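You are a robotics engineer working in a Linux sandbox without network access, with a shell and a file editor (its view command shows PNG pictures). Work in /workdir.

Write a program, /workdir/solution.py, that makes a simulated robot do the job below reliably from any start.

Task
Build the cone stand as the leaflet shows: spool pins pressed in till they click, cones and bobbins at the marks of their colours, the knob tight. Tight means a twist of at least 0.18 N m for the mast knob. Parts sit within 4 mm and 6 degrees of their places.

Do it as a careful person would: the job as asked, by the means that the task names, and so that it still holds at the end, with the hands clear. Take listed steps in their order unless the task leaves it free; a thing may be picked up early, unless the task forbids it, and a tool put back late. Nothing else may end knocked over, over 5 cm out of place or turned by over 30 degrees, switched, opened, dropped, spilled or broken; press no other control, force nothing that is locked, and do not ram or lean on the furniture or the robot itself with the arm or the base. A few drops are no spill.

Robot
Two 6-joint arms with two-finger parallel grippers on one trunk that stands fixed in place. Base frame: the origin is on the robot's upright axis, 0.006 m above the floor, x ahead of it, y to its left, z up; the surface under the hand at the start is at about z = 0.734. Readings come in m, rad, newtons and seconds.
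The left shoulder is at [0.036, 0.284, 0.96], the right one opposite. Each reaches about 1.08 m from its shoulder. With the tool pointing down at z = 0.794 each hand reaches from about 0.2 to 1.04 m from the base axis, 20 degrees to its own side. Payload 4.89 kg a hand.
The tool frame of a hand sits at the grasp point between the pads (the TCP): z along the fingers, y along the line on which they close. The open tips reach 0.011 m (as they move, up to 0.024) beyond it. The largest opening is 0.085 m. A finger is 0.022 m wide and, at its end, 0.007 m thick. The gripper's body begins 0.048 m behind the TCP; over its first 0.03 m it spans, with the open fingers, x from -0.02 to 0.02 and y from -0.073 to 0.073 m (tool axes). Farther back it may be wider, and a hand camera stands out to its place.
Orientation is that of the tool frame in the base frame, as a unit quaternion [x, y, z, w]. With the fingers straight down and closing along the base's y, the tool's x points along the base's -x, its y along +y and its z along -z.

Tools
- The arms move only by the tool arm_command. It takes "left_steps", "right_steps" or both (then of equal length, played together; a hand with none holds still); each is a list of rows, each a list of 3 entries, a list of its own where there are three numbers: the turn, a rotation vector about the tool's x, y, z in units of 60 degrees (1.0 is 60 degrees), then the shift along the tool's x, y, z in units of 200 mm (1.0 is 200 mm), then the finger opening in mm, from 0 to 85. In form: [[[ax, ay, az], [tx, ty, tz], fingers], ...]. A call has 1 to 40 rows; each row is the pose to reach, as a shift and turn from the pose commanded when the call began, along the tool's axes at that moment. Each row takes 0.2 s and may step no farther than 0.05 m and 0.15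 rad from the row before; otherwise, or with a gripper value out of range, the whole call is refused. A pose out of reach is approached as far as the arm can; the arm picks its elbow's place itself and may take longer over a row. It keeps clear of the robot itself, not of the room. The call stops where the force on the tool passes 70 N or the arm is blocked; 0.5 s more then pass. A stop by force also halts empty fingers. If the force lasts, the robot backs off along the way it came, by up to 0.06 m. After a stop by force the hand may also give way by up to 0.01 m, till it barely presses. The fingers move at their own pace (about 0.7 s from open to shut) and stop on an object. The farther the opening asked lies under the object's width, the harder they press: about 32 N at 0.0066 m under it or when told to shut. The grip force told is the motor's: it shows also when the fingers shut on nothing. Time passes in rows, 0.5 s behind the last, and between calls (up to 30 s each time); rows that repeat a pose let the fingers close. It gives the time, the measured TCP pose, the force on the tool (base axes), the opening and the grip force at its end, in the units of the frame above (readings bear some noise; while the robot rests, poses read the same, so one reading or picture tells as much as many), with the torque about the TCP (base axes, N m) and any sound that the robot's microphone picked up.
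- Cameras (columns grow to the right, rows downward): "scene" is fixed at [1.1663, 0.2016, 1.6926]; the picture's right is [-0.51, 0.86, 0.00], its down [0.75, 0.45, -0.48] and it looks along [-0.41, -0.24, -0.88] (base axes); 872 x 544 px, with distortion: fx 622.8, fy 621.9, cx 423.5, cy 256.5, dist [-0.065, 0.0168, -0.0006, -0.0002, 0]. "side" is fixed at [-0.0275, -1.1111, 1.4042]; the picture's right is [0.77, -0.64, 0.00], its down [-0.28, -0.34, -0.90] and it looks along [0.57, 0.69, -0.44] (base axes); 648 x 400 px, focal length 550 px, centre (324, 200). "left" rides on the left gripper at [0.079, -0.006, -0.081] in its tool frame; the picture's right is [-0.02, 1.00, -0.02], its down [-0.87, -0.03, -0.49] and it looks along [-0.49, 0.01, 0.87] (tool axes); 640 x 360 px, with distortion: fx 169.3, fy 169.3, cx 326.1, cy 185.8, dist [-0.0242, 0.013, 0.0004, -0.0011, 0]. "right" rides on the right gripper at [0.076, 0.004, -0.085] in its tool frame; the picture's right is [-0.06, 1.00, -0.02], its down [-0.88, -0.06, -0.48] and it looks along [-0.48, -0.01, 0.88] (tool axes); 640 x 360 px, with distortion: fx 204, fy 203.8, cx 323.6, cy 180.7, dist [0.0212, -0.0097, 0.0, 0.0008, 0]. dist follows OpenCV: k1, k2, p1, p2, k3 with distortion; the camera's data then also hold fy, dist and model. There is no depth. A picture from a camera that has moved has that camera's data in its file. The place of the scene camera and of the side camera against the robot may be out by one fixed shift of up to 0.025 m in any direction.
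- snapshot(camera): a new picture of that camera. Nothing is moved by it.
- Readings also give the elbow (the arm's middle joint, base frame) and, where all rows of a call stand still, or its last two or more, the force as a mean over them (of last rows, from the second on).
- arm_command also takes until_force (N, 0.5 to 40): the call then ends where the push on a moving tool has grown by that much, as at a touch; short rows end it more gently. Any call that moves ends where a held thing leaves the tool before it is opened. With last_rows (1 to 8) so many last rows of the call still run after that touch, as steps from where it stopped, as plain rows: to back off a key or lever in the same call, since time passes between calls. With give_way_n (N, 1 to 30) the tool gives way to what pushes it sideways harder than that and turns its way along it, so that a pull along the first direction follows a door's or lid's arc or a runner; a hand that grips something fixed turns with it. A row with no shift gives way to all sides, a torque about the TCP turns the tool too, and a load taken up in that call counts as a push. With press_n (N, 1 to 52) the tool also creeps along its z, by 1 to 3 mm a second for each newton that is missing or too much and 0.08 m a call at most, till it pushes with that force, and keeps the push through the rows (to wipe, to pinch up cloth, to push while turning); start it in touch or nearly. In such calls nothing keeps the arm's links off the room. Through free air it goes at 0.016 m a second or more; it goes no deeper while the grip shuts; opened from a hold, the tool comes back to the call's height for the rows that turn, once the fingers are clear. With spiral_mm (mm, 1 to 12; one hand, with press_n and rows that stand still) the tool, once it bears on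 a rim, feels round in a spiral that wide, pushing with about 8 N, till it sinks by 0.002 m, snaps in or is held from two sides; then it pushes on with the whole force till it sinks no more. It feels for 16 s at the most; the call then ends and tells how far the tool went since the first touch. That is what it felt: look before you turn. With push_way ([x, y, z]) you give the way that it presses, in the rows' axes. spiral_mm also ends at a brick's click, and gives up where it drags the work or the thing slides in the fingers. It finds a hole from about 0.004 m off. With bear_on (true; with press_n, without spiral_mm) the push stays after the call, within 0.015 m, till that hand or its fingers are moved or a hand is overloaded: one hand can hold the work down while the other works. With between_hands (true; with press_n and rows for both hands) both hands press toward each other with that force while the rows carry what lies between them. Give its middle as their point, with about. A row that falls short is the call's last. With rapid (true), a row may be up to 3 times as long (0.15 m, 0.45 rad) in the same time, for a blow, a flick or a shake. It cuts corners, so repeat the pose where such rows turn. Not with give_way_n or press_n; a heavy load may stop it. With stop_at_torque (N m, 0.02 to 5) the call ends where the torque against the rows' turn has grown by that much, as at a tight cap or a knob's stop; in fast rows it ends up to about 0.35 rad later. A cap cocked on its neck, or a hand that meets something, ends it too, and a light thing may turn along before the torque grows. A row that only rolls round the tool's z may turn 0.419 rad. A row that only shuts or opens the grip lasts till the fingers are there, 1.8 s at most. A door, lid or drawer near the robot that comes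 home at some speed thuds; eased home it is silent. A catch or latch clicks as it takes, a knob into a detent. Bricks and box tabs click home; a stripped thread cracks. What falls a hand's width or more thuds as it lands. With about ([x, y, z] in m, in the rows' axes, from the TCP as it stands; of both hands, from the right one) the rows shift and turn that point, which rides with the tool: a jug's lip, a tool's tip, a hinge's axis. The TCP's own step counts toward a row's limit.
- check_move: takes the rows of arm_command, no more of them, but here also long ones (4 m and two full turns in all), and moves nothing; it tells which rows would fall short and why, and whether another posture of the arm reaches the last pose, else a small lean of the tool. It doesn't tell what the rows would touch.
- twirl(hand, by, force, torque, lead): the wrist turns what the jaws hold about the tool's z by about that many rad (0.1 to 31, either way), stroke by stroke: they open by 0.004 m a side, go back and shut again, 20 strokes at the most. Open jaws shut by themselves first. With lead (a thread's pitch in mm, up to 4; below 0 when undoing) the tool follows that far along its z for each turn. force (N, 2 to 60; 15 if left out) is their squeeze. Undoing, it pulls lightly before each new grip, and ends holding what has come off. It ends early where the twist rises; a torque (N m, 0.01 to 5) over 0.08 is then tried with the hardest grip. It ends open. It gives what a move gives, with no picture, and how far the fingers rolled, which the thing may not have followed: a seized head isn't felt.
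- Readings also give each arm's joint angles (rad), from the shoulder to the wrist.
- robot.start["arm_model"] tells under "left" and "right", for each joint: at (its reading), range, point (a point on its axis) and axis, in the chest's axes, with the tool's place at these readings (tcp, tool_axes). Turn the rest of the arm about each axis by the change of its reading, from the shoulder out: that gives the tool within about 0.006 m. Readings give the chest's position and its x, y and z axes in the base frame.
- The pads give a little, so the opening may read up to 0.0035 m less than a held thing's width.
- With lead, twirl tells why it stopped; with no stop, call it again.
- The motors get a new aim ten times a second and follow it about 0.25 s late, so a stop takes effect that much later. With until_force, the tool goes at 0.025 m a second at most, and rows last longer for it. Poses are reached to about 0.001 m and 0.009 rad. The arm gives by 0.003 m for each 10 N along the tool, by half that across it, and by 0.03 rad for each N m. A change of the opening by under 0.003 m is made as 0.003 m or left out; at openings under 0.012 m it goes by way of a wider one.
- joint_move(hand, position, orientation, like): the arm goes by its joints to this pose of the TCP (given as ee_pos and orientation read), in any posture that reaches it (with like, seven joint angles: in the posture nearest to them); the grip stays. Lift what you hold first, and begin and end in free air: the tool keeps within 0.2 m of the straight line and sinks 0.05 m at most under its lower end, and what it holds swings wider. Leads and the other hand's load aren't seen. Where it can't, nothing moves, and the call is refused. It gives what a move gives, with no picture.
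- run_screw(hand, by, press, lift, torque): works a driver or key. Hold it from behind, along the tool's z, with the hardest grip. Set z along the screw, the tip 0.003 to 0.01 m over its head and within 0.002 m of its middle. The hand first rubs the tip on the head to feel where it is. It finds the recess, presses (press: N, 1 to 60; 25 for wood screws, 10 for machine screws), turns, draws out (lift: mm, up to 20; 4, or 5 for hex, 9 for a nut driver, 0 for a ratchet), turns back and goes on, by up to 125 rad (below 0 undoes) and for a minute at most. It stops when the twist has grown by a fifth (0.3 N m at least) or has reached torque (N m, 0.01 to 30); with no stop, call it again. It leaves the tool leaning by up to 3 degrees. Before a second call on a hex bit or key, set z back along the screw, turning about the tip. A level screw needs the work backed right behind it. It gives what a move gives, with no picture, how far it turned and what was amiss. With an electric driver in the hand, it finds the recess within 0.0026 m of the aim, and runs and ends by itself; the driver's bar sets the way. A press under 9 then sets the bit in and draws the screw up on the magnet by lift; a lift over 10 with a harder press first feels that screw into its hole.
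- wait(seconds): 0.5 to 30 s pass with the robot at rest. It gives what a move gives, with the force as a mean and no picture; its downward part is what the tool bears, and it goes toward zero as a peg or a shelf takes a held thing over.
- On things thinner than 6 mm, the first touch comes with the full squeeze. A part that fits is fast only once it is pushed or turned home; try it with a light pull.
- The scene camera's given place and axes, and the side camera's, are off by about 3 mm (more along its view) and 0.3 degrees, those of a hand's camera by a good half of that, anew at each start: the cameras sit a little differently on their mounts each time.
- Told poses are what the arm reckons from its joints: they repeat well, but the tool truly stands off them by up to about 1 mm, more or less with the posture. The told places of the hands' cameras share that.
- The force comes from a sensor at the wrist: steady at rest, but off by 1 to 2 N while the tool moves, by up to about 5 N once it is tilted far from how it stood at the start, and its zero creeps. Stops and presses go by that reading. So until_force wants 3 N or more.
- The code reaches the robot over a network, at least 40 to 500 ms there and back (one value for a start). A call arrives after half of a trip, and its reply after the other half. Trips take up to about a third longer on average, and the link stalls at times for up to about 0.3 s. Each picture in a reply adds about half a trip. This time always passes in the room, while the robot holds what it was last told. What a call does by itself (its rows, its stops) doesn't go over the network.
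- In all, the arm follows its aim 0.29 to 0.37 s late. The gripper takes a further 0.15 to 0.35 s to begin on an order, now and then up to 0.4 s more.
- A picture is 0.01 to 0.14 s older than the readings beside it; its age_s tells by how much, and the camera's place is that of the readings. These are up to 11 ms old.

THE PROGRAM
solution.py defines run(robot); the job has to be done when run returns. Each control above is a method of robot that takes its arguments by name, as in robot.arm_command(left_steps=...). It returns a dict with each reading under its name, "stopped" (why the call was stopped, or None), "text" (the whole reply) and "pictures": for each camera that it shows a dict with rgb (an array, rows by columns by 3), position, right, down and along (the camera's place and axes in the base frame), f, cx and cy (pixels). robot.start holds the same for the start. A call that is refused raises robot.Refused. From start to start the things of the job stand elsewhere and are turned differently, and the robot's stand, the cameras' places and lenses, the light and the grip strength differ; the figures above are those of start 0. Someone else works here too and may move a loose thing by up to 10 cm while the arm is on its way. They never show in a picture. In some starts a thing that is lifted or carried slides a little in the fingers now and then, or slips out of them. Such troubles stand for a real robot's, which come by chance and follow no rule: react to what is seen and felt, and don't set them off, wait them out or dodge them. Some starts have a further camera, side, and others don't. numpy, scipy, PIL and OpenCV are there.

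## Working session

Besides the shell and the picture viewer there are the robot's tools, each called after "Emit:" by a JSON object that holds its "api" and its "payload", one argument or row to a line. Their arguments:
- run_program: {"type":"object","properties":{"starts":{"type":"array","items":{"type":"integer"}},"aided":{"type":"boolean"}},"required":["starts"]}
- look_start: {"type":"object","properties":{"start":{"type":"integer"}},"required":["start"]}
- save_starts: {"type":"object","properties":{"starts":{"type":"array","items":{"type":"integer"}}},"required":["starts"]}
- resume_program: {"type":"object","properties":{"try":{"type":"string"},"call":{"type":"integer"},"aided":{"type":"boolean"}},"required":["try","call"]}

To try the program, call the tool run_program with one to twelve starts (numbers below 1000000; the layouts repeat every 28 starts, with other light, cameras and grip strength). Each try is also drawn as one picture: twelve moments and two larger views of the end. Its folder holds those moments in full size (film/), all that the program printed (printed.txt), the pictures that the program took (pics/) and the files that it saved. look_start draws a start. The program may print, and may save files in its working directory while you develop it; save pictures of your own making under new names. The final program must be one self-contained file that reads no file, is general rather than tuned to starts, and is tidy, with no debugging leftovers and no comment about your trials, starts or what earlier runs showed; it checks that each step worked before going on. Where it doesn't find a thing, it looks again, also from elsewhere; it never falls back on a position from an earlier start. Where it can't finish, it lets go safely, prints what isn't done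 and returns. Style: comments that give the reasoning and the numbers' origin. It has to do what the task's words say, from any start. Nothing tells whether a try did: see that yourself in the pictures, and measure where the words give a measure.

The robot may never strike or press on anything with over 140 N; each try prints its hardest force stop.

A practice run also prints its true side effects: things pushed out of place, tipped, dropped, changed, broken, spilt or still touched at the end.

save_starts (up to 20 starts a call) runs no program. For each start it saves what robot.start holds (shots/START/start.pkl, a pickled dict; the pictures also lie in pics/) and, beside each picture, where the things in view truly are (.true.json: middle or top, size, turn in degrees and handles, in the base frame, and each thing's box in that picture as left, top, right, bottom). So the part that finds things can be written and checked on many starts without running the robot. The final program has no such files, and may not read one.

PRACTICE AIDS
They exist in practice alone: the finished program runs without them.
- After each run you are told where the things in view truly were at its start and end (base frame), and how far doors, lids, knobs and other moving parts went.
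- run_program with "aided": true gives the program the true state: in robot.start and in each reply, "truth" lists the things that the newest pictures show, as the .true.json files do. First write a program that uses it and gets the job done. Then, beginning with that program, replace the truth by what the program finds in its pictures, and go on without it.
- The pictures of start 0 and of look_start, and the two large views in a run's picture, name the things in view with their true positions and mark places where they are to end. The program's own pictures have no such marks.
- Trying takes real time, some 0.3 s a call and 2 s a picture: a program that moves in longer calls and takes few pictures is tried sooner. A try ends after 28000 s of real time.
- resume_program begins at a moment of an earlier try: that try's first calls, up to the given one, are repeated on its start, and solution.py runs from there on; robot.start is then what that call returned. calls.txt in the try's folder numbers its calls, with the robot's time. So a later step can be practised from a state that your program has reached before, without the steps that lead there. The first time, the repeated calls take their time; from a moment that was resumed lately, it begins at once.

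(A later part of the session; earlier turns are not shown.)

Emit:
{"api": "run_program", "payload": {
  "starts": [177,178,179,180,181,182,183,184,185,186]
}}

```text
start 177: the program ran to its end; ended at 1224 s after 421 calls; force stops 0; side effects: none; picture: runs/020_start177/film.png
truly, at the start (base frame, m): cone stand foot middle [0.84, -0.053, 0.766], turned -100.0 degrees; cone holder middle [0.811, -0.327, 0.762], turned 94.0 degrees; thread cone middle [0.821, 0.199, 0.795], turned 79.0 degrees; cone holder middle [0.742, -0.427, 0.762], turned -100.0 degrees; thread cone middle [1.018, 0.196, 0.795], turned 163.0 degrees; cone holder middle [0.703, -0.538, 0.762], turned 119.0 degrees; thread cone middle [0.917, 0.176, 0.795], turned -106.0 degrees; cone holder middle [0.668, -0.219, 0.762], turned -145.0 degrees; thread cone middle [0.638, 0.135, 0.795], turned 73.0 degrees; wound bobbin middle [0.602, 0.088, 0.75], turned 168.0 degrees; wound bobbin middle [0.686, 0.026, 0.75], turned 12.0 degrees; guide mast middle [0.93, -0.5, 0.845], turned 97.0 degrees; thread guide bar middle [0.846, 0.362, 0.75], turned -20.0 degrees; spool pin middle [0.91, -0.333, 0.787], turned 108.0 degrees; spool pin middle [0.915, -0.373, 0.787], turned -61.0 degrees; spool pin middle [0.92, -0.413, 0.787], turned 86.0 degrees
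truly, at the end (base frame, m): cone stand foot middle [0.84, -0.053, 0.766], turned -100.0 degrees; cone holder middle [0.845, -0.014, 0.792], turned 130.0 degrees; thread cone middle [0.858, 0.064, 0.829], turned 69.0 degrees; cone holder middle [0.817, -0.169, 0.792], turned -49.0 degrees; thread cone middle [0.845, -0.014, 0.829], turned 78.0 degrees; cone holder middle [0.83, -0.091, 0.792], turned 170.0 degrees; thread cone middle [0.83, -0.091, 0.829], turned -176.0 degrees; cone holder middle [0.859, 0.064, 0.792], turned -170.0 degrees; thread cone middle [0.816, -0.169, 0.829], turned 93.0 degrees; wound bobbin middle [0.8, 0.034, 0.764], turned 144.0 degrees; wound bobbin middle [0.772, -0.121, 0.764], turned 2.0 degrees; guide mast middle [0.893, -0.063, 0.854], turned 79.0 degrees; thread guide bar middle [0.893, -0.063, 0.931], turned -102.0 degrees; spool pin middle [0.844, -0.014, 0.796], turned -149.0 degrees; spool pin middle [0.83, -0.092, 0.796], turned -138.0 degrees; spool pin middle [0.858, 0.063, 0.796], turned 173.0 degrees
The cone stand is built.

start 178: the program ran to its end; ended at 1249 s after 427 calls; force stops 0; side effects: none; picture: runs/020_start178/film.png
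truly, at the start (base frame, m): cone stand foot middle [0.817, -0.071, 0.763], turned -103.0 degrees; cone holder middle [0.682, -0.279, 0.759], turned -134.0 degrees; thread cone middle [0.958, 0.123, 0.791], turned 138.0 degrees; cone holder middle [0.633, -0.385, 0.759], turned 133.0 degrees; thread cone middle [0.636, 0.243, 0.791], turned -31.0 degrees; cone holder middle [0.921, -0.223, 0.759], turned -12.0 degrees; thread cone middle [0.834, 0.177, 0.791], turned -121.0 degrees; cone holder middle [0.795, -0.337, 0.759], turned 16.0 degrees; thread cone middle [0.737, 0.245, 0.791], turned -34.0 degrees; wound bobbin middle [0.572, 0.011, 0.747], turned 35.0 degrees; wound bobbin middle [0.667, 0.076, 0.747], turned 15.0 degrees; guide mast middle [0.866, -0.465, 0.841], turned 58.0 degrees; thread guide bar middle [0.907, 0.324, 0.754], turned 172.0 degrees; spool pin middle [0.955, -0.324, 0.783], turned 55.0 degrees; spool pin middle [0.933, -0.358, 0.783], turned -65.0 degrees; spool pin middle [0.912, -0.392, 0.783], turned -162.0 degrees
truly, at the end (base frame, m): cone stand foot middle [0.817, -0.071, 0.763], turned -103.0 degrees; cone holder middle [0.842, 0.043, 0.789], turned -164.0 degrees; thread cone middle [0.841, 0.043, 0.825], turned 140.0 degrees; cone holder middle [0.823, -0.032, 0.789], turned -180.0 degrees; thread cone middle [0.823, -0.033, 0.825], turned -28.0 degrees; cone holder middle [0.807, -0.107, 0.789], turned 21.0 degrees; thread cone middle [0.806, -0.108, 0.825], turned -59.0 degrees; cone holder middle [0.788, -0.183, 0.789], turned 48.0 degrees; thread cone middle [0.788, -0.183, 0.825], turned 133.0 degrees; wound bobbin middle [0.782, 0.018, 0.761], turned 21.0 degrees; wound bobbin middle [0.746, -0.134, 0.761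], turned 2.0 degrees; guide mast middle [0.869, -0.083, 0.85], turned 76.0 degrees; thread guide bar middle [0.869, -0.083, 0.926], turned 78.0 degrees; spool pin middle [0.842, 0.043, 0.793], turned 89.0 degrees; spool pin middle [0.788, -0.183, 0.793], turned -93.0 degrees; spool pin middle [0.806, -0.108, 0.793], turned -24.0 degrees
Setback: the holder is not where it was
The cone stand is built.

start 179: the program ran to its end; ended at 1141 s after 444 calls; force stops 0; side effects: none; picture: runs/020_start179/film.png
truly, at the start (base frame, m): cone stand foot middle [0.848, -0.206, 0.76], turned -83.0 degrees; cone holder middle [0.686, -0.38, 0.756], turned 76.0 degrees; thread cone middle [0.895, 0.043, 0.789], turned -3.0 degrees; cone holder middle [0.725, -0.543, 0.756], turned 35.0 degrees; thread cone middle [0.617, -0.048, 0.789], turned -97.0 degrees; cone holder middle [1.002, -0.507, 0.756], turned 155.0 degrees; thread cone middle [0.659, 0.126, 0.789], turned -137.0 degrees; cone holder middle [0.713, -0.683, 0.756], turned 168.0 degrees; thread cone middle [0.779, 0.143, 0.789], turned -82.0 degrees; wound bobbin middle [0.596, -0.397, 0.744], turned 64.0 degrees; wound bobbin middle [0.794, -0.007, 0.744], turned -28.0 degrees; guide mast middle [0.881, -0.581, 0.839], turned 97.0 degrees; thread guide bar middle [0.98, 0.222, 0.744], turned 136.0 degrees; spool pin middle [0.854, -0.408, 0.781], turned 152.0 degrees; spool pin middle [0.864, -0.446, 0.781], turned -141.0 degrees; spool pin middle [0.875, -0.485, 0.781], turned -159.0 degrees
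truly, at the end (base frame, m): cone stand foot middle [0.848, -0.206, 0.76], turned -83.0 degrees; cone holder middle [0.83, -0.09, 0.786], turned 142.0 degrees; thread cone middle [0.83, -0.09, 0.823], turned -10.0 degrees; cone holder middle [0.85, -0.245, 0.786], turned 11.0 degrees; thread cone middle [0.841, -0.168, 0.823], turned -59.0 degrees; cone holder middle [0.86, -0.323, 0.786], turned -34.0 degrees; thread cone middle [0.85, -0.245, 0.823], turned 141.0 degrees; cone holder middle [0.842, -0.168, 0.786], turned -109.0 degrees; thread cone middle [0.86, -0.323, 0.823], turned -163.0 degrees; wound bobbin middle [0.784, -0.135, 0.758], turned 86.0 degrees; wound bobbin middle [0.804, -0.291, 0.758], turned -49.0 degrees; guide mast middle [0.902, -0.2, 0.848], turned 96.0 degrees; thread guide bar middle [0.902, -0.2, 0.925], turned -86.0 degrees; spool pin middle [0.831, -0.09, 0.79], turned 54.0 degrees; spool pin middle [0.861, -0.324, 0.79], turned 106.0 degrees; spool pin middle [0.851, -0.246, 0.79], turned -76.0 degrees
Setback: the holder slipped out of the fingers
The cone stand is built.

start 180: the program ran to its end; ended at 1157 s after 463 calls; force stops 0; side effects: none; picture: runs/020_start180/film.png
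truly, at the start (base frame, m): cone stand foot middle [0.824, -0.247, 0.769], turned -103.0 degrees; cone holder middle [0.63, -0.333, 0.765], turned 170.0 degrees; thread cone middle [0.82, 0.089, 0.796], turned -113.0 degrees; cone holder middle [0.931, -0.668, 0.765], turned 153.0 degrees; thread cone middle [0.688, -0.124, 0.796], turned -2.0 degrees; cone holder middle [0.952, -0.449, 0.765], turned 101.0 degrees; thread cone middle [0.97, -0.036, 0.796], turned -1.0 degrees; cone holder middle [0.676, -0.665, 0.765], turned -86.0 degrees; thread cone middle [0.68, 0.041, 0.796], turned -124.0 degrees; wound bobbin middle [0.628, -0.081, 0.754], turned -67.0 degrees; wound bobbin middle [0.67, -0.302, 0.754], turned 59.0 degrees; guide mast middle [0.721, -0.553, 0.843], turned 48.0 degrees; thread guide bar middle [0.776, 0.215, 0.766], turned 4.0 degrees; spool pin middle [0.844, -0.448, 0.789], turned -31.0 degrees; spool pin middle [0.818, -0.475, 0.789], turned 1.0 degrees; spool pin middle [0.792, -0.502, 0.789], turned 120.0 degrees
truly, at the end (base frame, m): cone stand foot middle [0.824, -0.247, 0.769], turned -103.0 degrees; cone holder middle [0.815, -0.283, 0.794], turned -138.0 degrees; thread cone middle [0.847, -0.139, 0.828], turned -96.0 degrees; cone holder middle [0.847, -0.139, 0.794], turned -130.0 degrees; thread cone middle [0.83, -0.21, 0.828], turned 30.0 degrees; cone holder middle [0.83, -0.21, 0.794], turned 148.0 degrees; thread cone middle [0.815, -0.283, 0.828], turned -167.0 degrees; cone holder middle [0.797, -0.354, 0.794], turned -24.0 degrees; thread cone middle [0.797, -0.354, 0.828], turned -148.0 degrees; wound bobbin middle [0.791, -0.164, 0.768], turned 176.0 degrees; wound bobbin middle [0.758, -0.307, 0.768],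 turned 62.0 degrees; guide mast middle [0.874, -0.258, 0.852], turned 76.0 degrees; thread guide bar middle [0.874, -0.258, 0.924], turned 74.0 degrees; spool pin middle [0.797, -0.354, 0.797], turned -60.0 degrees; spool pin middle [0.847, -0.139, 0.797], turned -28.0 degrees; spool pin middle [0.83, -0.211, 0.797], turned 119.0 degrees
Setback: the holder is not where it was
Setback: the pin slipped out of the fingers
Setback: the green cone slipped out of the fingers
The cone stand is built.

start 181: the program ran to its end; ended at 1060 s after 389 calls; force stops 0; side effects: none; picture: runs/020_start181/film.png
truly, at the start (base frame, m): cone stand foot middle [0.815, -0.145, 0.755], turned -89.0 degrees; cone holder middle [0.708, -0.334, 0.75], turned 12.0 degrees; thread cone middle [0.912, 0.09, 0.785], turned -164.0 degrees; cone holder middle [0.983, -0.601, 0.75], turned 35.0 degrees; thread cone middle [0.668, 0.068, 0.785], turned -91.0 degrees; cone holder middle [0.623, -0.425, 0.75], turned 149.0 degrees; thread cone middle [0.752, 0.151, 0.785], turned -85.0 degrees; cone holder middle [0.898, -0.496, 0.75], turned 54.0 degrees; thread cone middle [0.805, 0.074, 0.785], turned 107.0 degrees; wound bobbin middle [0.683, -0.082, 0.738], turned 56.0 degrees; wound bobbin middle [0.618, -0.19, 0.738], turned 154.0 degrees; guide mast middle [0.818, -0.575, 0.839], turned 106.0 degrees; thread guide bar middle [0.934, 0.291, 0.747], turned -149.0 degrees; spool pin middle [0.769, -0.402, 0.777], turned -161.0 degrees; spool pin middle [0.781, -0.444, 0.777], turned 29.0 degrees; spool pin middle [0.793, -0.485, 0.777], turned 91.0 degrees
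truly, at the end (base frame, m): cone stand foot middle [0.815, -0.145, 0.755], turned -89.0 degrees; cone holder middle [0.813, -0.187, 0.782], turned 58.0 degrees; thread cone middle [0.811, -0.019, 0.822], turned 167.0 degrees; cone holder middle [0.811, -0.019, 0.782], turned 115.0 degrees; thread cone middle [0.811, -0.104, 0.822], turned -60.0 degrees; cone holder middle [0.814, -0.271, 0.782], turned -165.0 degrees; thread cone middle [0.812, -0.187, 0.822], turned -84.0 degrees; cone holder middle [0.811, -0.104, 0.782], turned 72.0 degrees; thread cone middle [0.813, -0.271, 0.822], turned 123.0 degrees; wound bobbin middle [0.756, -0.062, 0.753], turned 57.0 degrees; wound bobbin middle [0.758, -0.23, 0.753], turned 141.0 degrees; guide mast middle [0.872, -0.145, 0.848], turned 89.0 degrees; thread guide bar middle [0.873, -0.145, 0.93], turned 89.0 degrees; spool pin middle [0.812, -0.103, 0.787], turned -133.0 degrees; spool pin middle [0.811, -0.02, 0.787], turned 119.0 degrees; spool pin middle [0.813, -0.187, 0.787], turned 166.0 degrees
The cone stand is built.

start 182: the program ran to its end; ended at 1635 s after 633 calls; force stops 0; side effects: none; picture: runs/020_start182/film.png
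truly, at the start (base frame, m): cone stand foot middle [0.869, -0.184, 0.758], turned -104.0 degrees; cone holder middle [0.612, -0.559, 0.753], turned -178.0 degrees; thread cone middle [0.755, -0.077, 0.787], turned -122.0 degrees; cone holder middle [0.739, -0.614, 0.753], turned -146.0 degrees; thread cone middle [0.998, 0.061, 0.787], turned 175.0 degrees; cone holder middle [0.705, -0.482, 0.753], turned 169.0 degrees; thread cone middle [0.861, 0.13, 0.787], turned 108.0 degrees; cone holder middle [0.591, -0.281, 0.753], turned -135.0 degrees; thread cone middle [0.758, 0.146, 0.787], turned -70.0 degrees; wound bobbin middle [0.64, -0.169, 0.741], turned 108.0 degrees; wound bobbin middle [0.645, -0.259, 0.741], turned 117.0 degrees; guide mast middle [0.857, -0.569, 0.84], turned 69.0 degrees; thread guide bar middle [0.753, 0.351, 0.744], turned -55.0 degrees; spool pin middle [0.922, -0.404, 0.78], turned -169.0 degrees; spool pin middle [0.907, -0.444, 0.78], turned -173.0 degrees; spool pin middle [0.891, -0.483, 0.78], turned 125.0 degrees
truly, at the end (base frame, m): cone stand foot middle [0.869, -0.184, 0.758], turned -104.0 degrees; cone holder middle [0.856, -0.223, 0.785], turned -131.0 degrees; thread cone middle [0.898, -0.062, 0.823], turned 104.0 degrees; cone holder middle [0.836, -0.303, 0.785], turned -85.0 degrees; thread cone middle [0.877, -0.144, 0.823], turned -168.0 degrees; cone holder middle [0.877, -0.144, 0.785], turned -160.0 degrees; thread cone middle [0.856, -0.224, 0.823], turned 93.0 degrees; cone holder middle [0.898, -0.063, 0.785], turned -105.0 degrees; thread cone middle [0.836, -0.303, 0.823], turned -72.0 degrees; wound bobbin middle [0.834, -0.09, 0.756], turned 110.0 degrees; wound bobbin middle [0.793, -0.249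, 0.756], turned -51.0 degrees; guide mast middle [0.924, -0.198, 0.85], turned 75.0 degrees; thread guide bar middle [0.924, -0.198, 0.93], turned -105.0 degrees; spool pin middle [0.898, -0.063, 0.789], turned -45.0 degrees; spool pin middle [0.877, -0.143, 0.789], turned -46.0 degrees; spool pin middle [0.856, -0.224, 0.789], turned -137.0 degrees
Setback: the purple bobbin slipped out of the fingers
Setback: the fingers shut to 0 mm on the purple bobbin, not to 22
Setback: the fingers shut to 0 mm on the purple bobbin, not to 22
Setback: the fingers shut to 0 mm on the purple bobbin, not to 22
Setback: the fingers shut to 0 mm on the purple bobbin, not to 22
Setback: the fingers shut to 0 mm on the purple bobbin, not to 22
Setback: the fingers shut to 0 mm on the purple bobbin, not to 22
The cone stand is built.

start 183: the program ran to its end; ended at 1138 s after 439 calls; force stops 0; side effects: none; picture: runs/020_start183/film.png
truly, at the start (base frame, m): cone stand foot middle [0.843, -0.184, 0.764], turned -88.0 degrees; cone holder middle [0.645, -0.44, 0.759], turned 131.0 degrees; thread cone middle [0.747, 0.142, 0.793], turned 42.0 degrees; cone holder middle [0.817, -0.447, 0.759], turned -64.0 degrees; thread cone middle [0.707, -0.041, 0.793], turned -95.0 degrees; cone holder middle [0.611, -0.224, 0.759], turned -131.0 degrees; thread cone middle [0.629, 0.132, 0.793], turned 65.0 degrees; cone holder middle [0.669, -0.563, 0.759], turned 105.0 degrees; thread cone middle [0.831, 0.077, 0.793], turned -59.0 degrees; wound bobbin middle [0.681, -0.318, 0.747], turned -141.0 degrees; wound bobbin middle [0.614, -0.071, 0.747], turned 107.0 degrees; guide mast middle [0.936, -0.575, 0.845], turned 94.0 degrees; thread guide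 bar middle [0.862, 0.381, 0.747], turned -2.0 degrees; spool pin middle [0.925, -0.401, 0.786], turned -95.0 degrees; spool pin middle [0.928, -0.443, 0.786], turned -17.0 degrees; spool pin middle [0.93, -0.484, 0.786], turned -60.0 degrees
truly, at the end (base frame, m): cone stand foot middle [0.843, -0.184, 0.764], turned -88.0 degrees; cone holder middle [0.842, -0.225, 0.791], turned 119.0 degrees; thread cone middle [0.837, -0.062, 0.829], turned 75.0 degrees; cone holder middle [0.844, -0.306, 0.791], turned -76.0 degrees; thread cone middle [0.839, -0.143, 0.829], turned -92.0 degrees; cone holder middle [0.837, -0.062, 0.791], turned -112.0 degrees; thread cone middle [0.842, -0.225, 0.829], turned 98.0 degrees; cone holder middle [0.839, -0.143, 0.791], turned 168.0 degrees; thread cone middle [0.844, -0.306, 0.829], turned 0.0 degrees; wound bobbin middle [0.783, -0.105, 0.762], turned -124.0 degrees; wound bobbin middle [0.789, -0.267, 0.762], turned 94.0 degrees; guide mast middle [0.899, -0.182, 0.855], turned 91.0 degrees; thread guide bar middle [0.898, -0.182, 0.934], turned -88.0 degrees; spool pin middle [0.842, -0.225, 0.795], turned -81.0 degrees; spool pin middle [0.845, -0.306, 0.795], turned 71.0 degrees; spool pin middle [0.839, -0.143, 0.795], turned 44.0 degrees
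The cone stand is built.

start 184: the program ran to its end; ended at 1177 s after 447 calls; force stops 0; side effects: none; picture: runs/020_start184/film.png
truly, at the start (base frame, m): cone stand foot middle [0.816, -0.085, 0.772], turned -96.0 degrees; cone holder middle [0.604, -0.53, 0.768], turned 126.0 degrees; thread cone middle [0.776, 0.271, 0.802], turned -94.0 degrees; cone holder middle [0.638, -0.169, 0.768], turned -28.0 degrees; thread cone middle [0.75, 0.131, 0.802], turned 127.0 degrees; cone holder middle [0.951, -0.243, 0.768], turned 171.0 degrees; thread cone middle [0.873, 0.243, 0.802], turned -112.0 degrees; cone holder middle [0.634, -0.325, 0.768], turned 29.0 degrees; thread cone middle [0.67, 0.188, 0.802], turned -172.0 degrees; wound bobbin middle [0.627, 0.136, 0.756], turned -173.0 degrees; wound bobbin middle [0.591, 0.019, 0.756], turned -114.0 degrees; guide mast middle [0.753, -0.473, 0.854], turned 53.0 degrees; thread guide bar middle [0.913, 0.432, 0.756], turned -173.0 degrees; spool pin middle [0.859, -0.333, 0.794], turned 64.0 degrees; spool pin middle [0.833, -0.367, 0.794], turned 106.0 degrees; spool pin middle [0.808, -0.4, 0.794], turned -90.0 degrees
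truly, at the end (base frame, m): cone stand foot middle [0.816, -0.085, 0.772], turned -96.0 degrees; cone holder middle [0.818, -0.044, 0.799], turned -165.0 degrees; thread cone middle [0.827, 0.038, 0.837], turned -159.0 degrees; cone holder middle [0.809, -0.126, 0.799], turned -3.0 degrees; thread cone middle [0.817, -0.044, 0.837], turned 122.0 degrees; cone holder middle [0.827, 0.038, 0.799], turned -149.0 degrees; thread cone middle [0.809, -0.127, 0.837], turned -72.0 degrees; cone holder middle [0.802, -0.207, 0.799], turned 68.0 degrees; thread cone middle [0.801, -0.207, 0.837], turned -147.0 degrees; wound bobbin middle [0.767, 0.002, 0.77], turned -179.0 degrees; wound bobbin middle [0.751, -0.16, 0.77], turned -135.0 degrees; guide mast middle [0.872, -0.091, 0.863], turned -97.0 degrees; thread guide bar middle [0.872, -0.091, 0.943], turned 82.0 degrees; spool pin middle [0.818, -0.044, 0.803], turned 35.0 degrees; spool pin middle [0.826, 0.037, 0.803], turned -44.0 degrees; spool pin middle [0.801, -0.207, 0.803], turned 48.0 degrees
The cone stand is built.

start 185: the program ran to its end; ended at 1029 s after 419 calls; force stops 0; side effects: none; picture: runs/020_start185/film.png
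truly, at the start (base frame, m): cone stand foot middle [0.825, -0.105, 0.762], turned -92.0 degrees; cone holder middle [0.666, -0.277, 0.757], turned 44.0 degrees; thread cone middle [0.76, 0.121, 0.789], turned 178.0 degrees; cone holder middle [0.625, -0.474, 0.757], turned 95.0 degrees; thread cone middle [0.674, 0.144, 0.789], turned -77.0 degrees; cone holder middle [0.71, -0.331, 0.757], turned 155.0 degrees; thread cone middle [0.956, 0.084, 0.789], turned -20.0 degrees; cone holder middle [0.761, -0.458, 0.757], turned 172.0 degrees; thread cone middle [0.84, 0.144, 0.789], turned 30.0 degrees; wound bobbin middle [0.617, -0.06, 0.746], turned -8.0 degrees; wound bobbin middle [0.734, 0.037, 0.746], turned 5.0 degrees; guide mast middle [0.937, -0.459, 0.838], turned 89.0 degrees; thread guide bar middle [0.935, 0.332, 0.746], turned -39.0 degrees; spool pin middle [0.939, -0.296, 0.782], turned 30.0 degrees; spool pin middle [0.939, -0.335, 0.782], turned -101.0 degrees; spool pin middle [0.938, -0.374, 0.782], turned 137.0 degrees
truly, at the end (base frame, m): cone stand foot middle [0.825, -0.105, 0.762], turned -92.0 degrees; cone holder middle [0.826, 0.009, 0.787], turned 87.0 degrees; thread cone middle [0.826, 0.009, 0.822], turned 176.0 degrees; cone holder middle [0.821, -0.143, 0.787], turned 153.0 degrees; thread cone middle [0.825, -0.067, 0.822], turned -49.0 degrees; cone holder middle [0.825, -0.067, 0.787], turned -146.0 degrees; thread cone middle [0.821, -0.143, 0.822], turned -36.0 degrees; cone holder middle [0.819, -0.219, 0.787], turned -129.0 degrees; thread cone middle [0.819, -0.218, 0.822], turned 118.0 degrees; wound bobbin middle [0.774, -0.028, 0.76], turned 6.0 degrees; wound bobbin middle [0.769, -0.179, 0.76], turned 49.0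 degrees; guide mast middle [0.877, -0.106, 0.846], turned 87.0 degrees; thread guide bar middle [0.877, -0.107, 0.921], turned -94.0 degrees; spool pin middle [0.82, -0.219, 0.791], turned -60.0 degrees; spool pin middle [0.822, -0.143, 0.791], turned -177.0 degrees; spool pin middle [0.826, 0.009, 0.791], turned -118.0 degrees
The cone stand is built.

start 186: the program ran to its end; ended at 1211 s after 418 calls; force stops 0; side effects: none; picture: runs/020_start186/film.png
truly, at the start (base frame, m): cone stand foot middle [0.835, -0.125, 0.763], turned -91.0 degrees; cone holder middle [0.848, -0.333, 0.759], turned 145.0 degrees; thread cone middle [0.743, 0.096, 0.792], turned -21.0 degrees; cone holder middle [0.745, -0.504, 0.759], turned 136.0 degrees; thread cone middle [0.875, 0.113, 0.792], turned -102.0 degrees; cone holder middle [0.659, -0.182, 0.759], turned -89.0 degrees; thread cone middle [0.643, 0.148, 0.792], turned -104.0 degrees; cone holder middle [1.025, -0.384, 0.759], turned -40.0 degrees; thread cone middle [0.844, 0.2, 0.792], turned -86.0 degrees; wound bobbin middle [0.634, -0.075, 0.747], turned -154.0 degrees; wound bobbin middle [0.679, -0.265, 0.747], turned 32.0 degrees; guide mast middle [0.918, -0.508, 0.844], turned 81.0 degrees; thread guide bar middle [0.709, 0.302, 0.76], turned 18.0 degrees; spool pin middle [0.946, -0.337, 0.785], turned 124.0 degrees; spool pin middle [0.94, -0.378, 0.785], turned -9.0 degrees; spool pin middle [0.933, -0.419, 0.785], turned 117.0 degrees
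truly, at the end (base frame, m): cone stand foot middle [0.835, -0.125, 0.763], turned -91.0 degrees; cone holder middle [0.833, -0.085, 0.79], turned -169.0 degrees; thread cone middle [1.016, -0.023, 0.765], turned 31.0 degrees; cone holder middle [0.831, -0.165, 0.79], turned -167.0 degrees; thread cone middle [0.832, -0.085, 0.828], turned -133.0 degrees; cone holder middle [0.831, -0.246, 0.79], turned -135.0 degrees; thread cone middle [0.831, -0.165, 0.828], turned -74.0 degrees; cone holder middle [0.834, -0.004, 0.79], turned 105.0 degrees; thread cone middle [0.831, -0.246, 0.828], turned 4.0 degrees; wound bobbin middle [0.779, -0.043, 0.761], turned -154.0 degrees; wound bobbin middle [0.777, -0.205, 0.761], turned 62.0 degrees; guide mast middle [0.89, -0.125, 0.854], turned 88.0 degrees; thread guide bar middle [0.891, -0.125, 0.933], turned 86.0 degrees; spool pin middle [0.831, -0.246, 0.794], turned 133.0 degrees; spool pin middle [0.834, -0.004, 0.795], turned 111.0 degrees; spool pin middle [0.832, -0.165, 0.794], turned 141.0 degrees
Setback: the holder is not where it was
The cone stand is built.
```

```bash
cd /workdir; dev/lg 020_start186 | sed 's/  */ /g; s/ cpu [0-9]*//' | sed -n '/MOVE.*cone/,$p' | grep -v "sat" | cut -c1-150 | head -70
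```

```text
[210 611s] MOVE left red cone cost 0.1 yaw -15 lean 6 grip [-1. 0. 87.] -> pin [834. -3. 775.]
[214 628s] refresh foo 70/38/1.0 con 95/100/1.2 con 75/74/0.5 con 95/95/0.4 con 97/50/0.8 bar 75/79/0.6 cra 77/80/1.0 kno 85/100/0.2 foot 
[215 632s] cmd {'uf': 7} - z 0.8275 F [0.6, -0.5, 0.3] Tz 0.03 w 0.0623
[217 636s] picked w 47.6 of 47.5 merit 0.95 
[219 639s] refresh foo 81/49/0.6 con 96/100/1.3 con 92/100/1.2 cra 86/41/1.0 foot 
[219 639s] grip [-0.37 -0.01 -0. ] s0.61 sh0.93 [-0.6 0.02 -0. ] s0.62 sh0.92 
[220 647s] cmd {'uf': 5} TOUCH z 0.8633 F [1.3, -0.2, 0.7] Tz 0.02 w 0.0476
[220 647s] THREAD cone calls 1 gap 0.1
[223 650s] refresh foo 82/49/0.2 lea 96/27/0.8 con 97/100/1.0 con 92/100/0.9 cra 90/40/1.2 foot 
[223 650s] confirm red cone m0.90 sh1.00 [ 0.51 -0.17 0. ] t0.1 
[223 650s] MOVE left yellow cone cost 0.5 yaw -30 lean 12 grip [-2. 0. 87.] -> pin [833. -83. 775.]
[225 656s] refresh foo 82/38/1.0 lea 94/28/0.8 con 95/100/1.5 con 101/100/1.2 cra 83/33/0.5 kno 42/22/0.7 foot 
[226 661s] cmd {'uf': 7} - z 0.8278 F [1.0, -0.7, 0.1] Tz 0.04 w 0.0621
[228 665s] picked w 46.7 of 47.5 merit 0.96 
[230 670s] refresh foo 81/35/0.6 lea 96/56/0.8 foot 
[230 670s] grip [-0.89 0.11 -0. ] s0.53 sh0.91 [-1.4 0.12 -0. ] s0.54 sh0.90 
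[231 678s] cmd {'uf': 5} TOUCH z 0.8639 F [0.5, -1.2, 0.0] Tz 0.05 w 0.0467
[231 678s] THREAD cone calls 1 gap 0.3
[234 681s] refresh foo 84/40/0.4 lea 86/70/0.7 foot 
[234 681s] confirm yellow cone m0.83 sh1.00 [-0.02 -0.12 0.06] t0.1 
[234 681s] MOVE right green cone cost 0.0 yaw 30 lean 0 grip [ 0. 0. 86.] -> pin [ 832. -164. 775.]
[240 699s] refresh foo 89/27/0.4 con 102/100/0.7 con 68/70/0.7 bar 76/43/0.5 cra 79/56/0.2 kno 96/100/0.8 foot 
[241 704s] cmd {'uf': 7} - z 0.8266 F [-0.5, 0.7, -0.2] Tz 0.01 w 0.0623
[243 708s] picked w 48.7 of 47.5 merit 1.02 
[245 714s] refresh foo 95/35/0.5 lea 88/68/2.2 rac 103/37/1.2 kno 94/100/0.3 foot 
[245 714s] grip [-0.11 0.09 -0. ] s0.69 sh0.96 [-0.13 0.09 -0. ] s0.69 sh0.96 
[246 721s] cmd {'uf': 5} TOUCH z 0.862 F [-0.1, -0.3, -0.6] Tz 0.0 w 0.0487
[246 721s] THREAD cone calls 1 gap -0.0
[249 725s] refresh foo 91/43/0.7 lea 78/68/1.7 rac 104/36/1.1 kno 93/100/0.7 foot 
[249 725s] confirm green cone m0.95 sh1.00 [-0.62 0.64 -0.32] t0.2 
[249 725s] MOVE right blue cone cost 1.4 yaw -135 lean -24 grip [ 5. 0. 88.] -> pin [ 831. -245. 775.]
[252 734s] refresh lea 102/55/2.0 con 100/100/0.8 bar 82/76/0.8 cra 90/81/1.4 foot 
[253 739s] cmd {'uf': 7} - z 0.8283 F [0.3, 0.7, 0.6] Tz -0.02 w 0.0615
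[255 743s] picked w 48.4 of 47.5 merit 1.00 
[258 750s] refresh foo 87/44/0.8 lea 102/43/1.5 rac 91/39/0.9 foot 
[258 750s] grip [ 0.06 -0.12 -0. ] s0.71 sh1.00 [ 0.16 -0.12 -0. ] s0.71 sh1.00 
[259 758s] cmd {'uf': 5} TOUCH z 0.8642 F [-0.5, 0.7, -0.6] Tz 0.02 w 0.0484
[259 758s] THREAD cone calls 1 gap 0.3
[262 762s] refresh foo 88/46/0.8 lea 101/38/1.3 rac 89/47/1.0 foot 
[262 762s] confirm blue cone m0.98 sh1.00 [-0.32 -0.56 -0.23] t0.1 
[291 816s] MOVE right mast cost 0.3 yaw -8 lean 12 grip [ -0. -3. 156.] -> foot [ 890. -125. 754.]
[293 822s] refresh rac 99/94/0.7 foot 
[294 827s] cmd {'uf': 7} - z 0.9013 F [-1.2, 0.0, 1.1] Tz 0.02 w 0.0325
[296 831s] picked w 18.8 of 18.7 merit 1.00 
[298 835s] refresh foo 88/22/0.3 lea 89/87/0.3 foot 
[298 835s] grip [0.05 0.15 0. ] s0.52 sh0.85 [0.19 0.16 0. ] s0.52 sh0.85 
[299 843s] cmd {'uf': 5} TOUCH z 0.911 F [0.1, -0.2, 1.7] Tz 0.02 w 0.0188
[299 843s] THREAD mast calls 1 gap 0.3
[302 847s] refresh foo 82/20/0.4 lea 90/89/0.5 foot 
[302 847s] confirm mast m0.56 sh0.90 [-0.01 -0.05 -0.12] t0.0 
[302 847s] MOVE right bar cost 1.6 yaw 198 lean -18 grip [ 6. 0. 29.] -> mast [ 890. -125. 925.]
[306 860s] refresh bar 82/94/1.2 cra 78/74/1.6 kno 96/100/0.2 foot 
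[307 863s] cmd {'uf': 7} - z 0.7831 F [-0.3, 0.1, 1.6] Tz -0.02 w 0.0348
[309 867s] picked w 20.9 of 20.2 merit 0.84 
[313 880s] refresh lea 100/59/1.9 foot 
[313 880s] grip [ 0.08 -0.39 0. ] s0.56 sh0.64 [ 0.53 -0.36 0.01] s0.58 sh0.64 
[314 887s] cmd {'uf': 5} TOUCH z 0.956 F [0.0, 1.2, -0.5] Tz 0.0 w 0.0209
[314 887s] THREAD bar calls 1 gap 0.7
[317 891s] refresh foo 73/25/0.6 lea 86/54/1.5 foot 
[317 891s] confirm bar m0.88 sh0.83 [-0.08 0.3 0.73] t0.1 
[317 891s] MOVE right knob cost 0.3 yaw 29 lean 6 grip [-1. 0. 27.] -> mast [ 890. -125. 938.]
[321 902s] refresh foo 86/23/1.1 kno 101/100/1.2 foot 
[322 905s] cmd {'uf': 7} - z 0.7679 F [0.1, 0.1, 0.5] Tz 0.0 w 0.042
[324 909s] picked w 28.1 of 27.2 merit 1.01 
[326 913s] refresh foo 77/33/0.4 lea 65/80/0.8 foot 
[326 913s] grip [-0.12 0.13 -0. ] s0.48 sh0.67 [-0.32 0.15 -0. ] s0.47 sh0.67 
[327 919s] cmd {'uf': 5} TOUCH z 0.9727 F [0.0, -0.1, 0.6] Tz 0.01 w 0.0281
[327 919s] THREAD knob calls 1 gap 6.6
[330 922s] refresh foo 80/35/0.3 lea 69/76/1.2 foot 
[330 922s] confirm knob m0.91 sh1.00 [-0.27 0.03 -0.3 ] t0.1 
```

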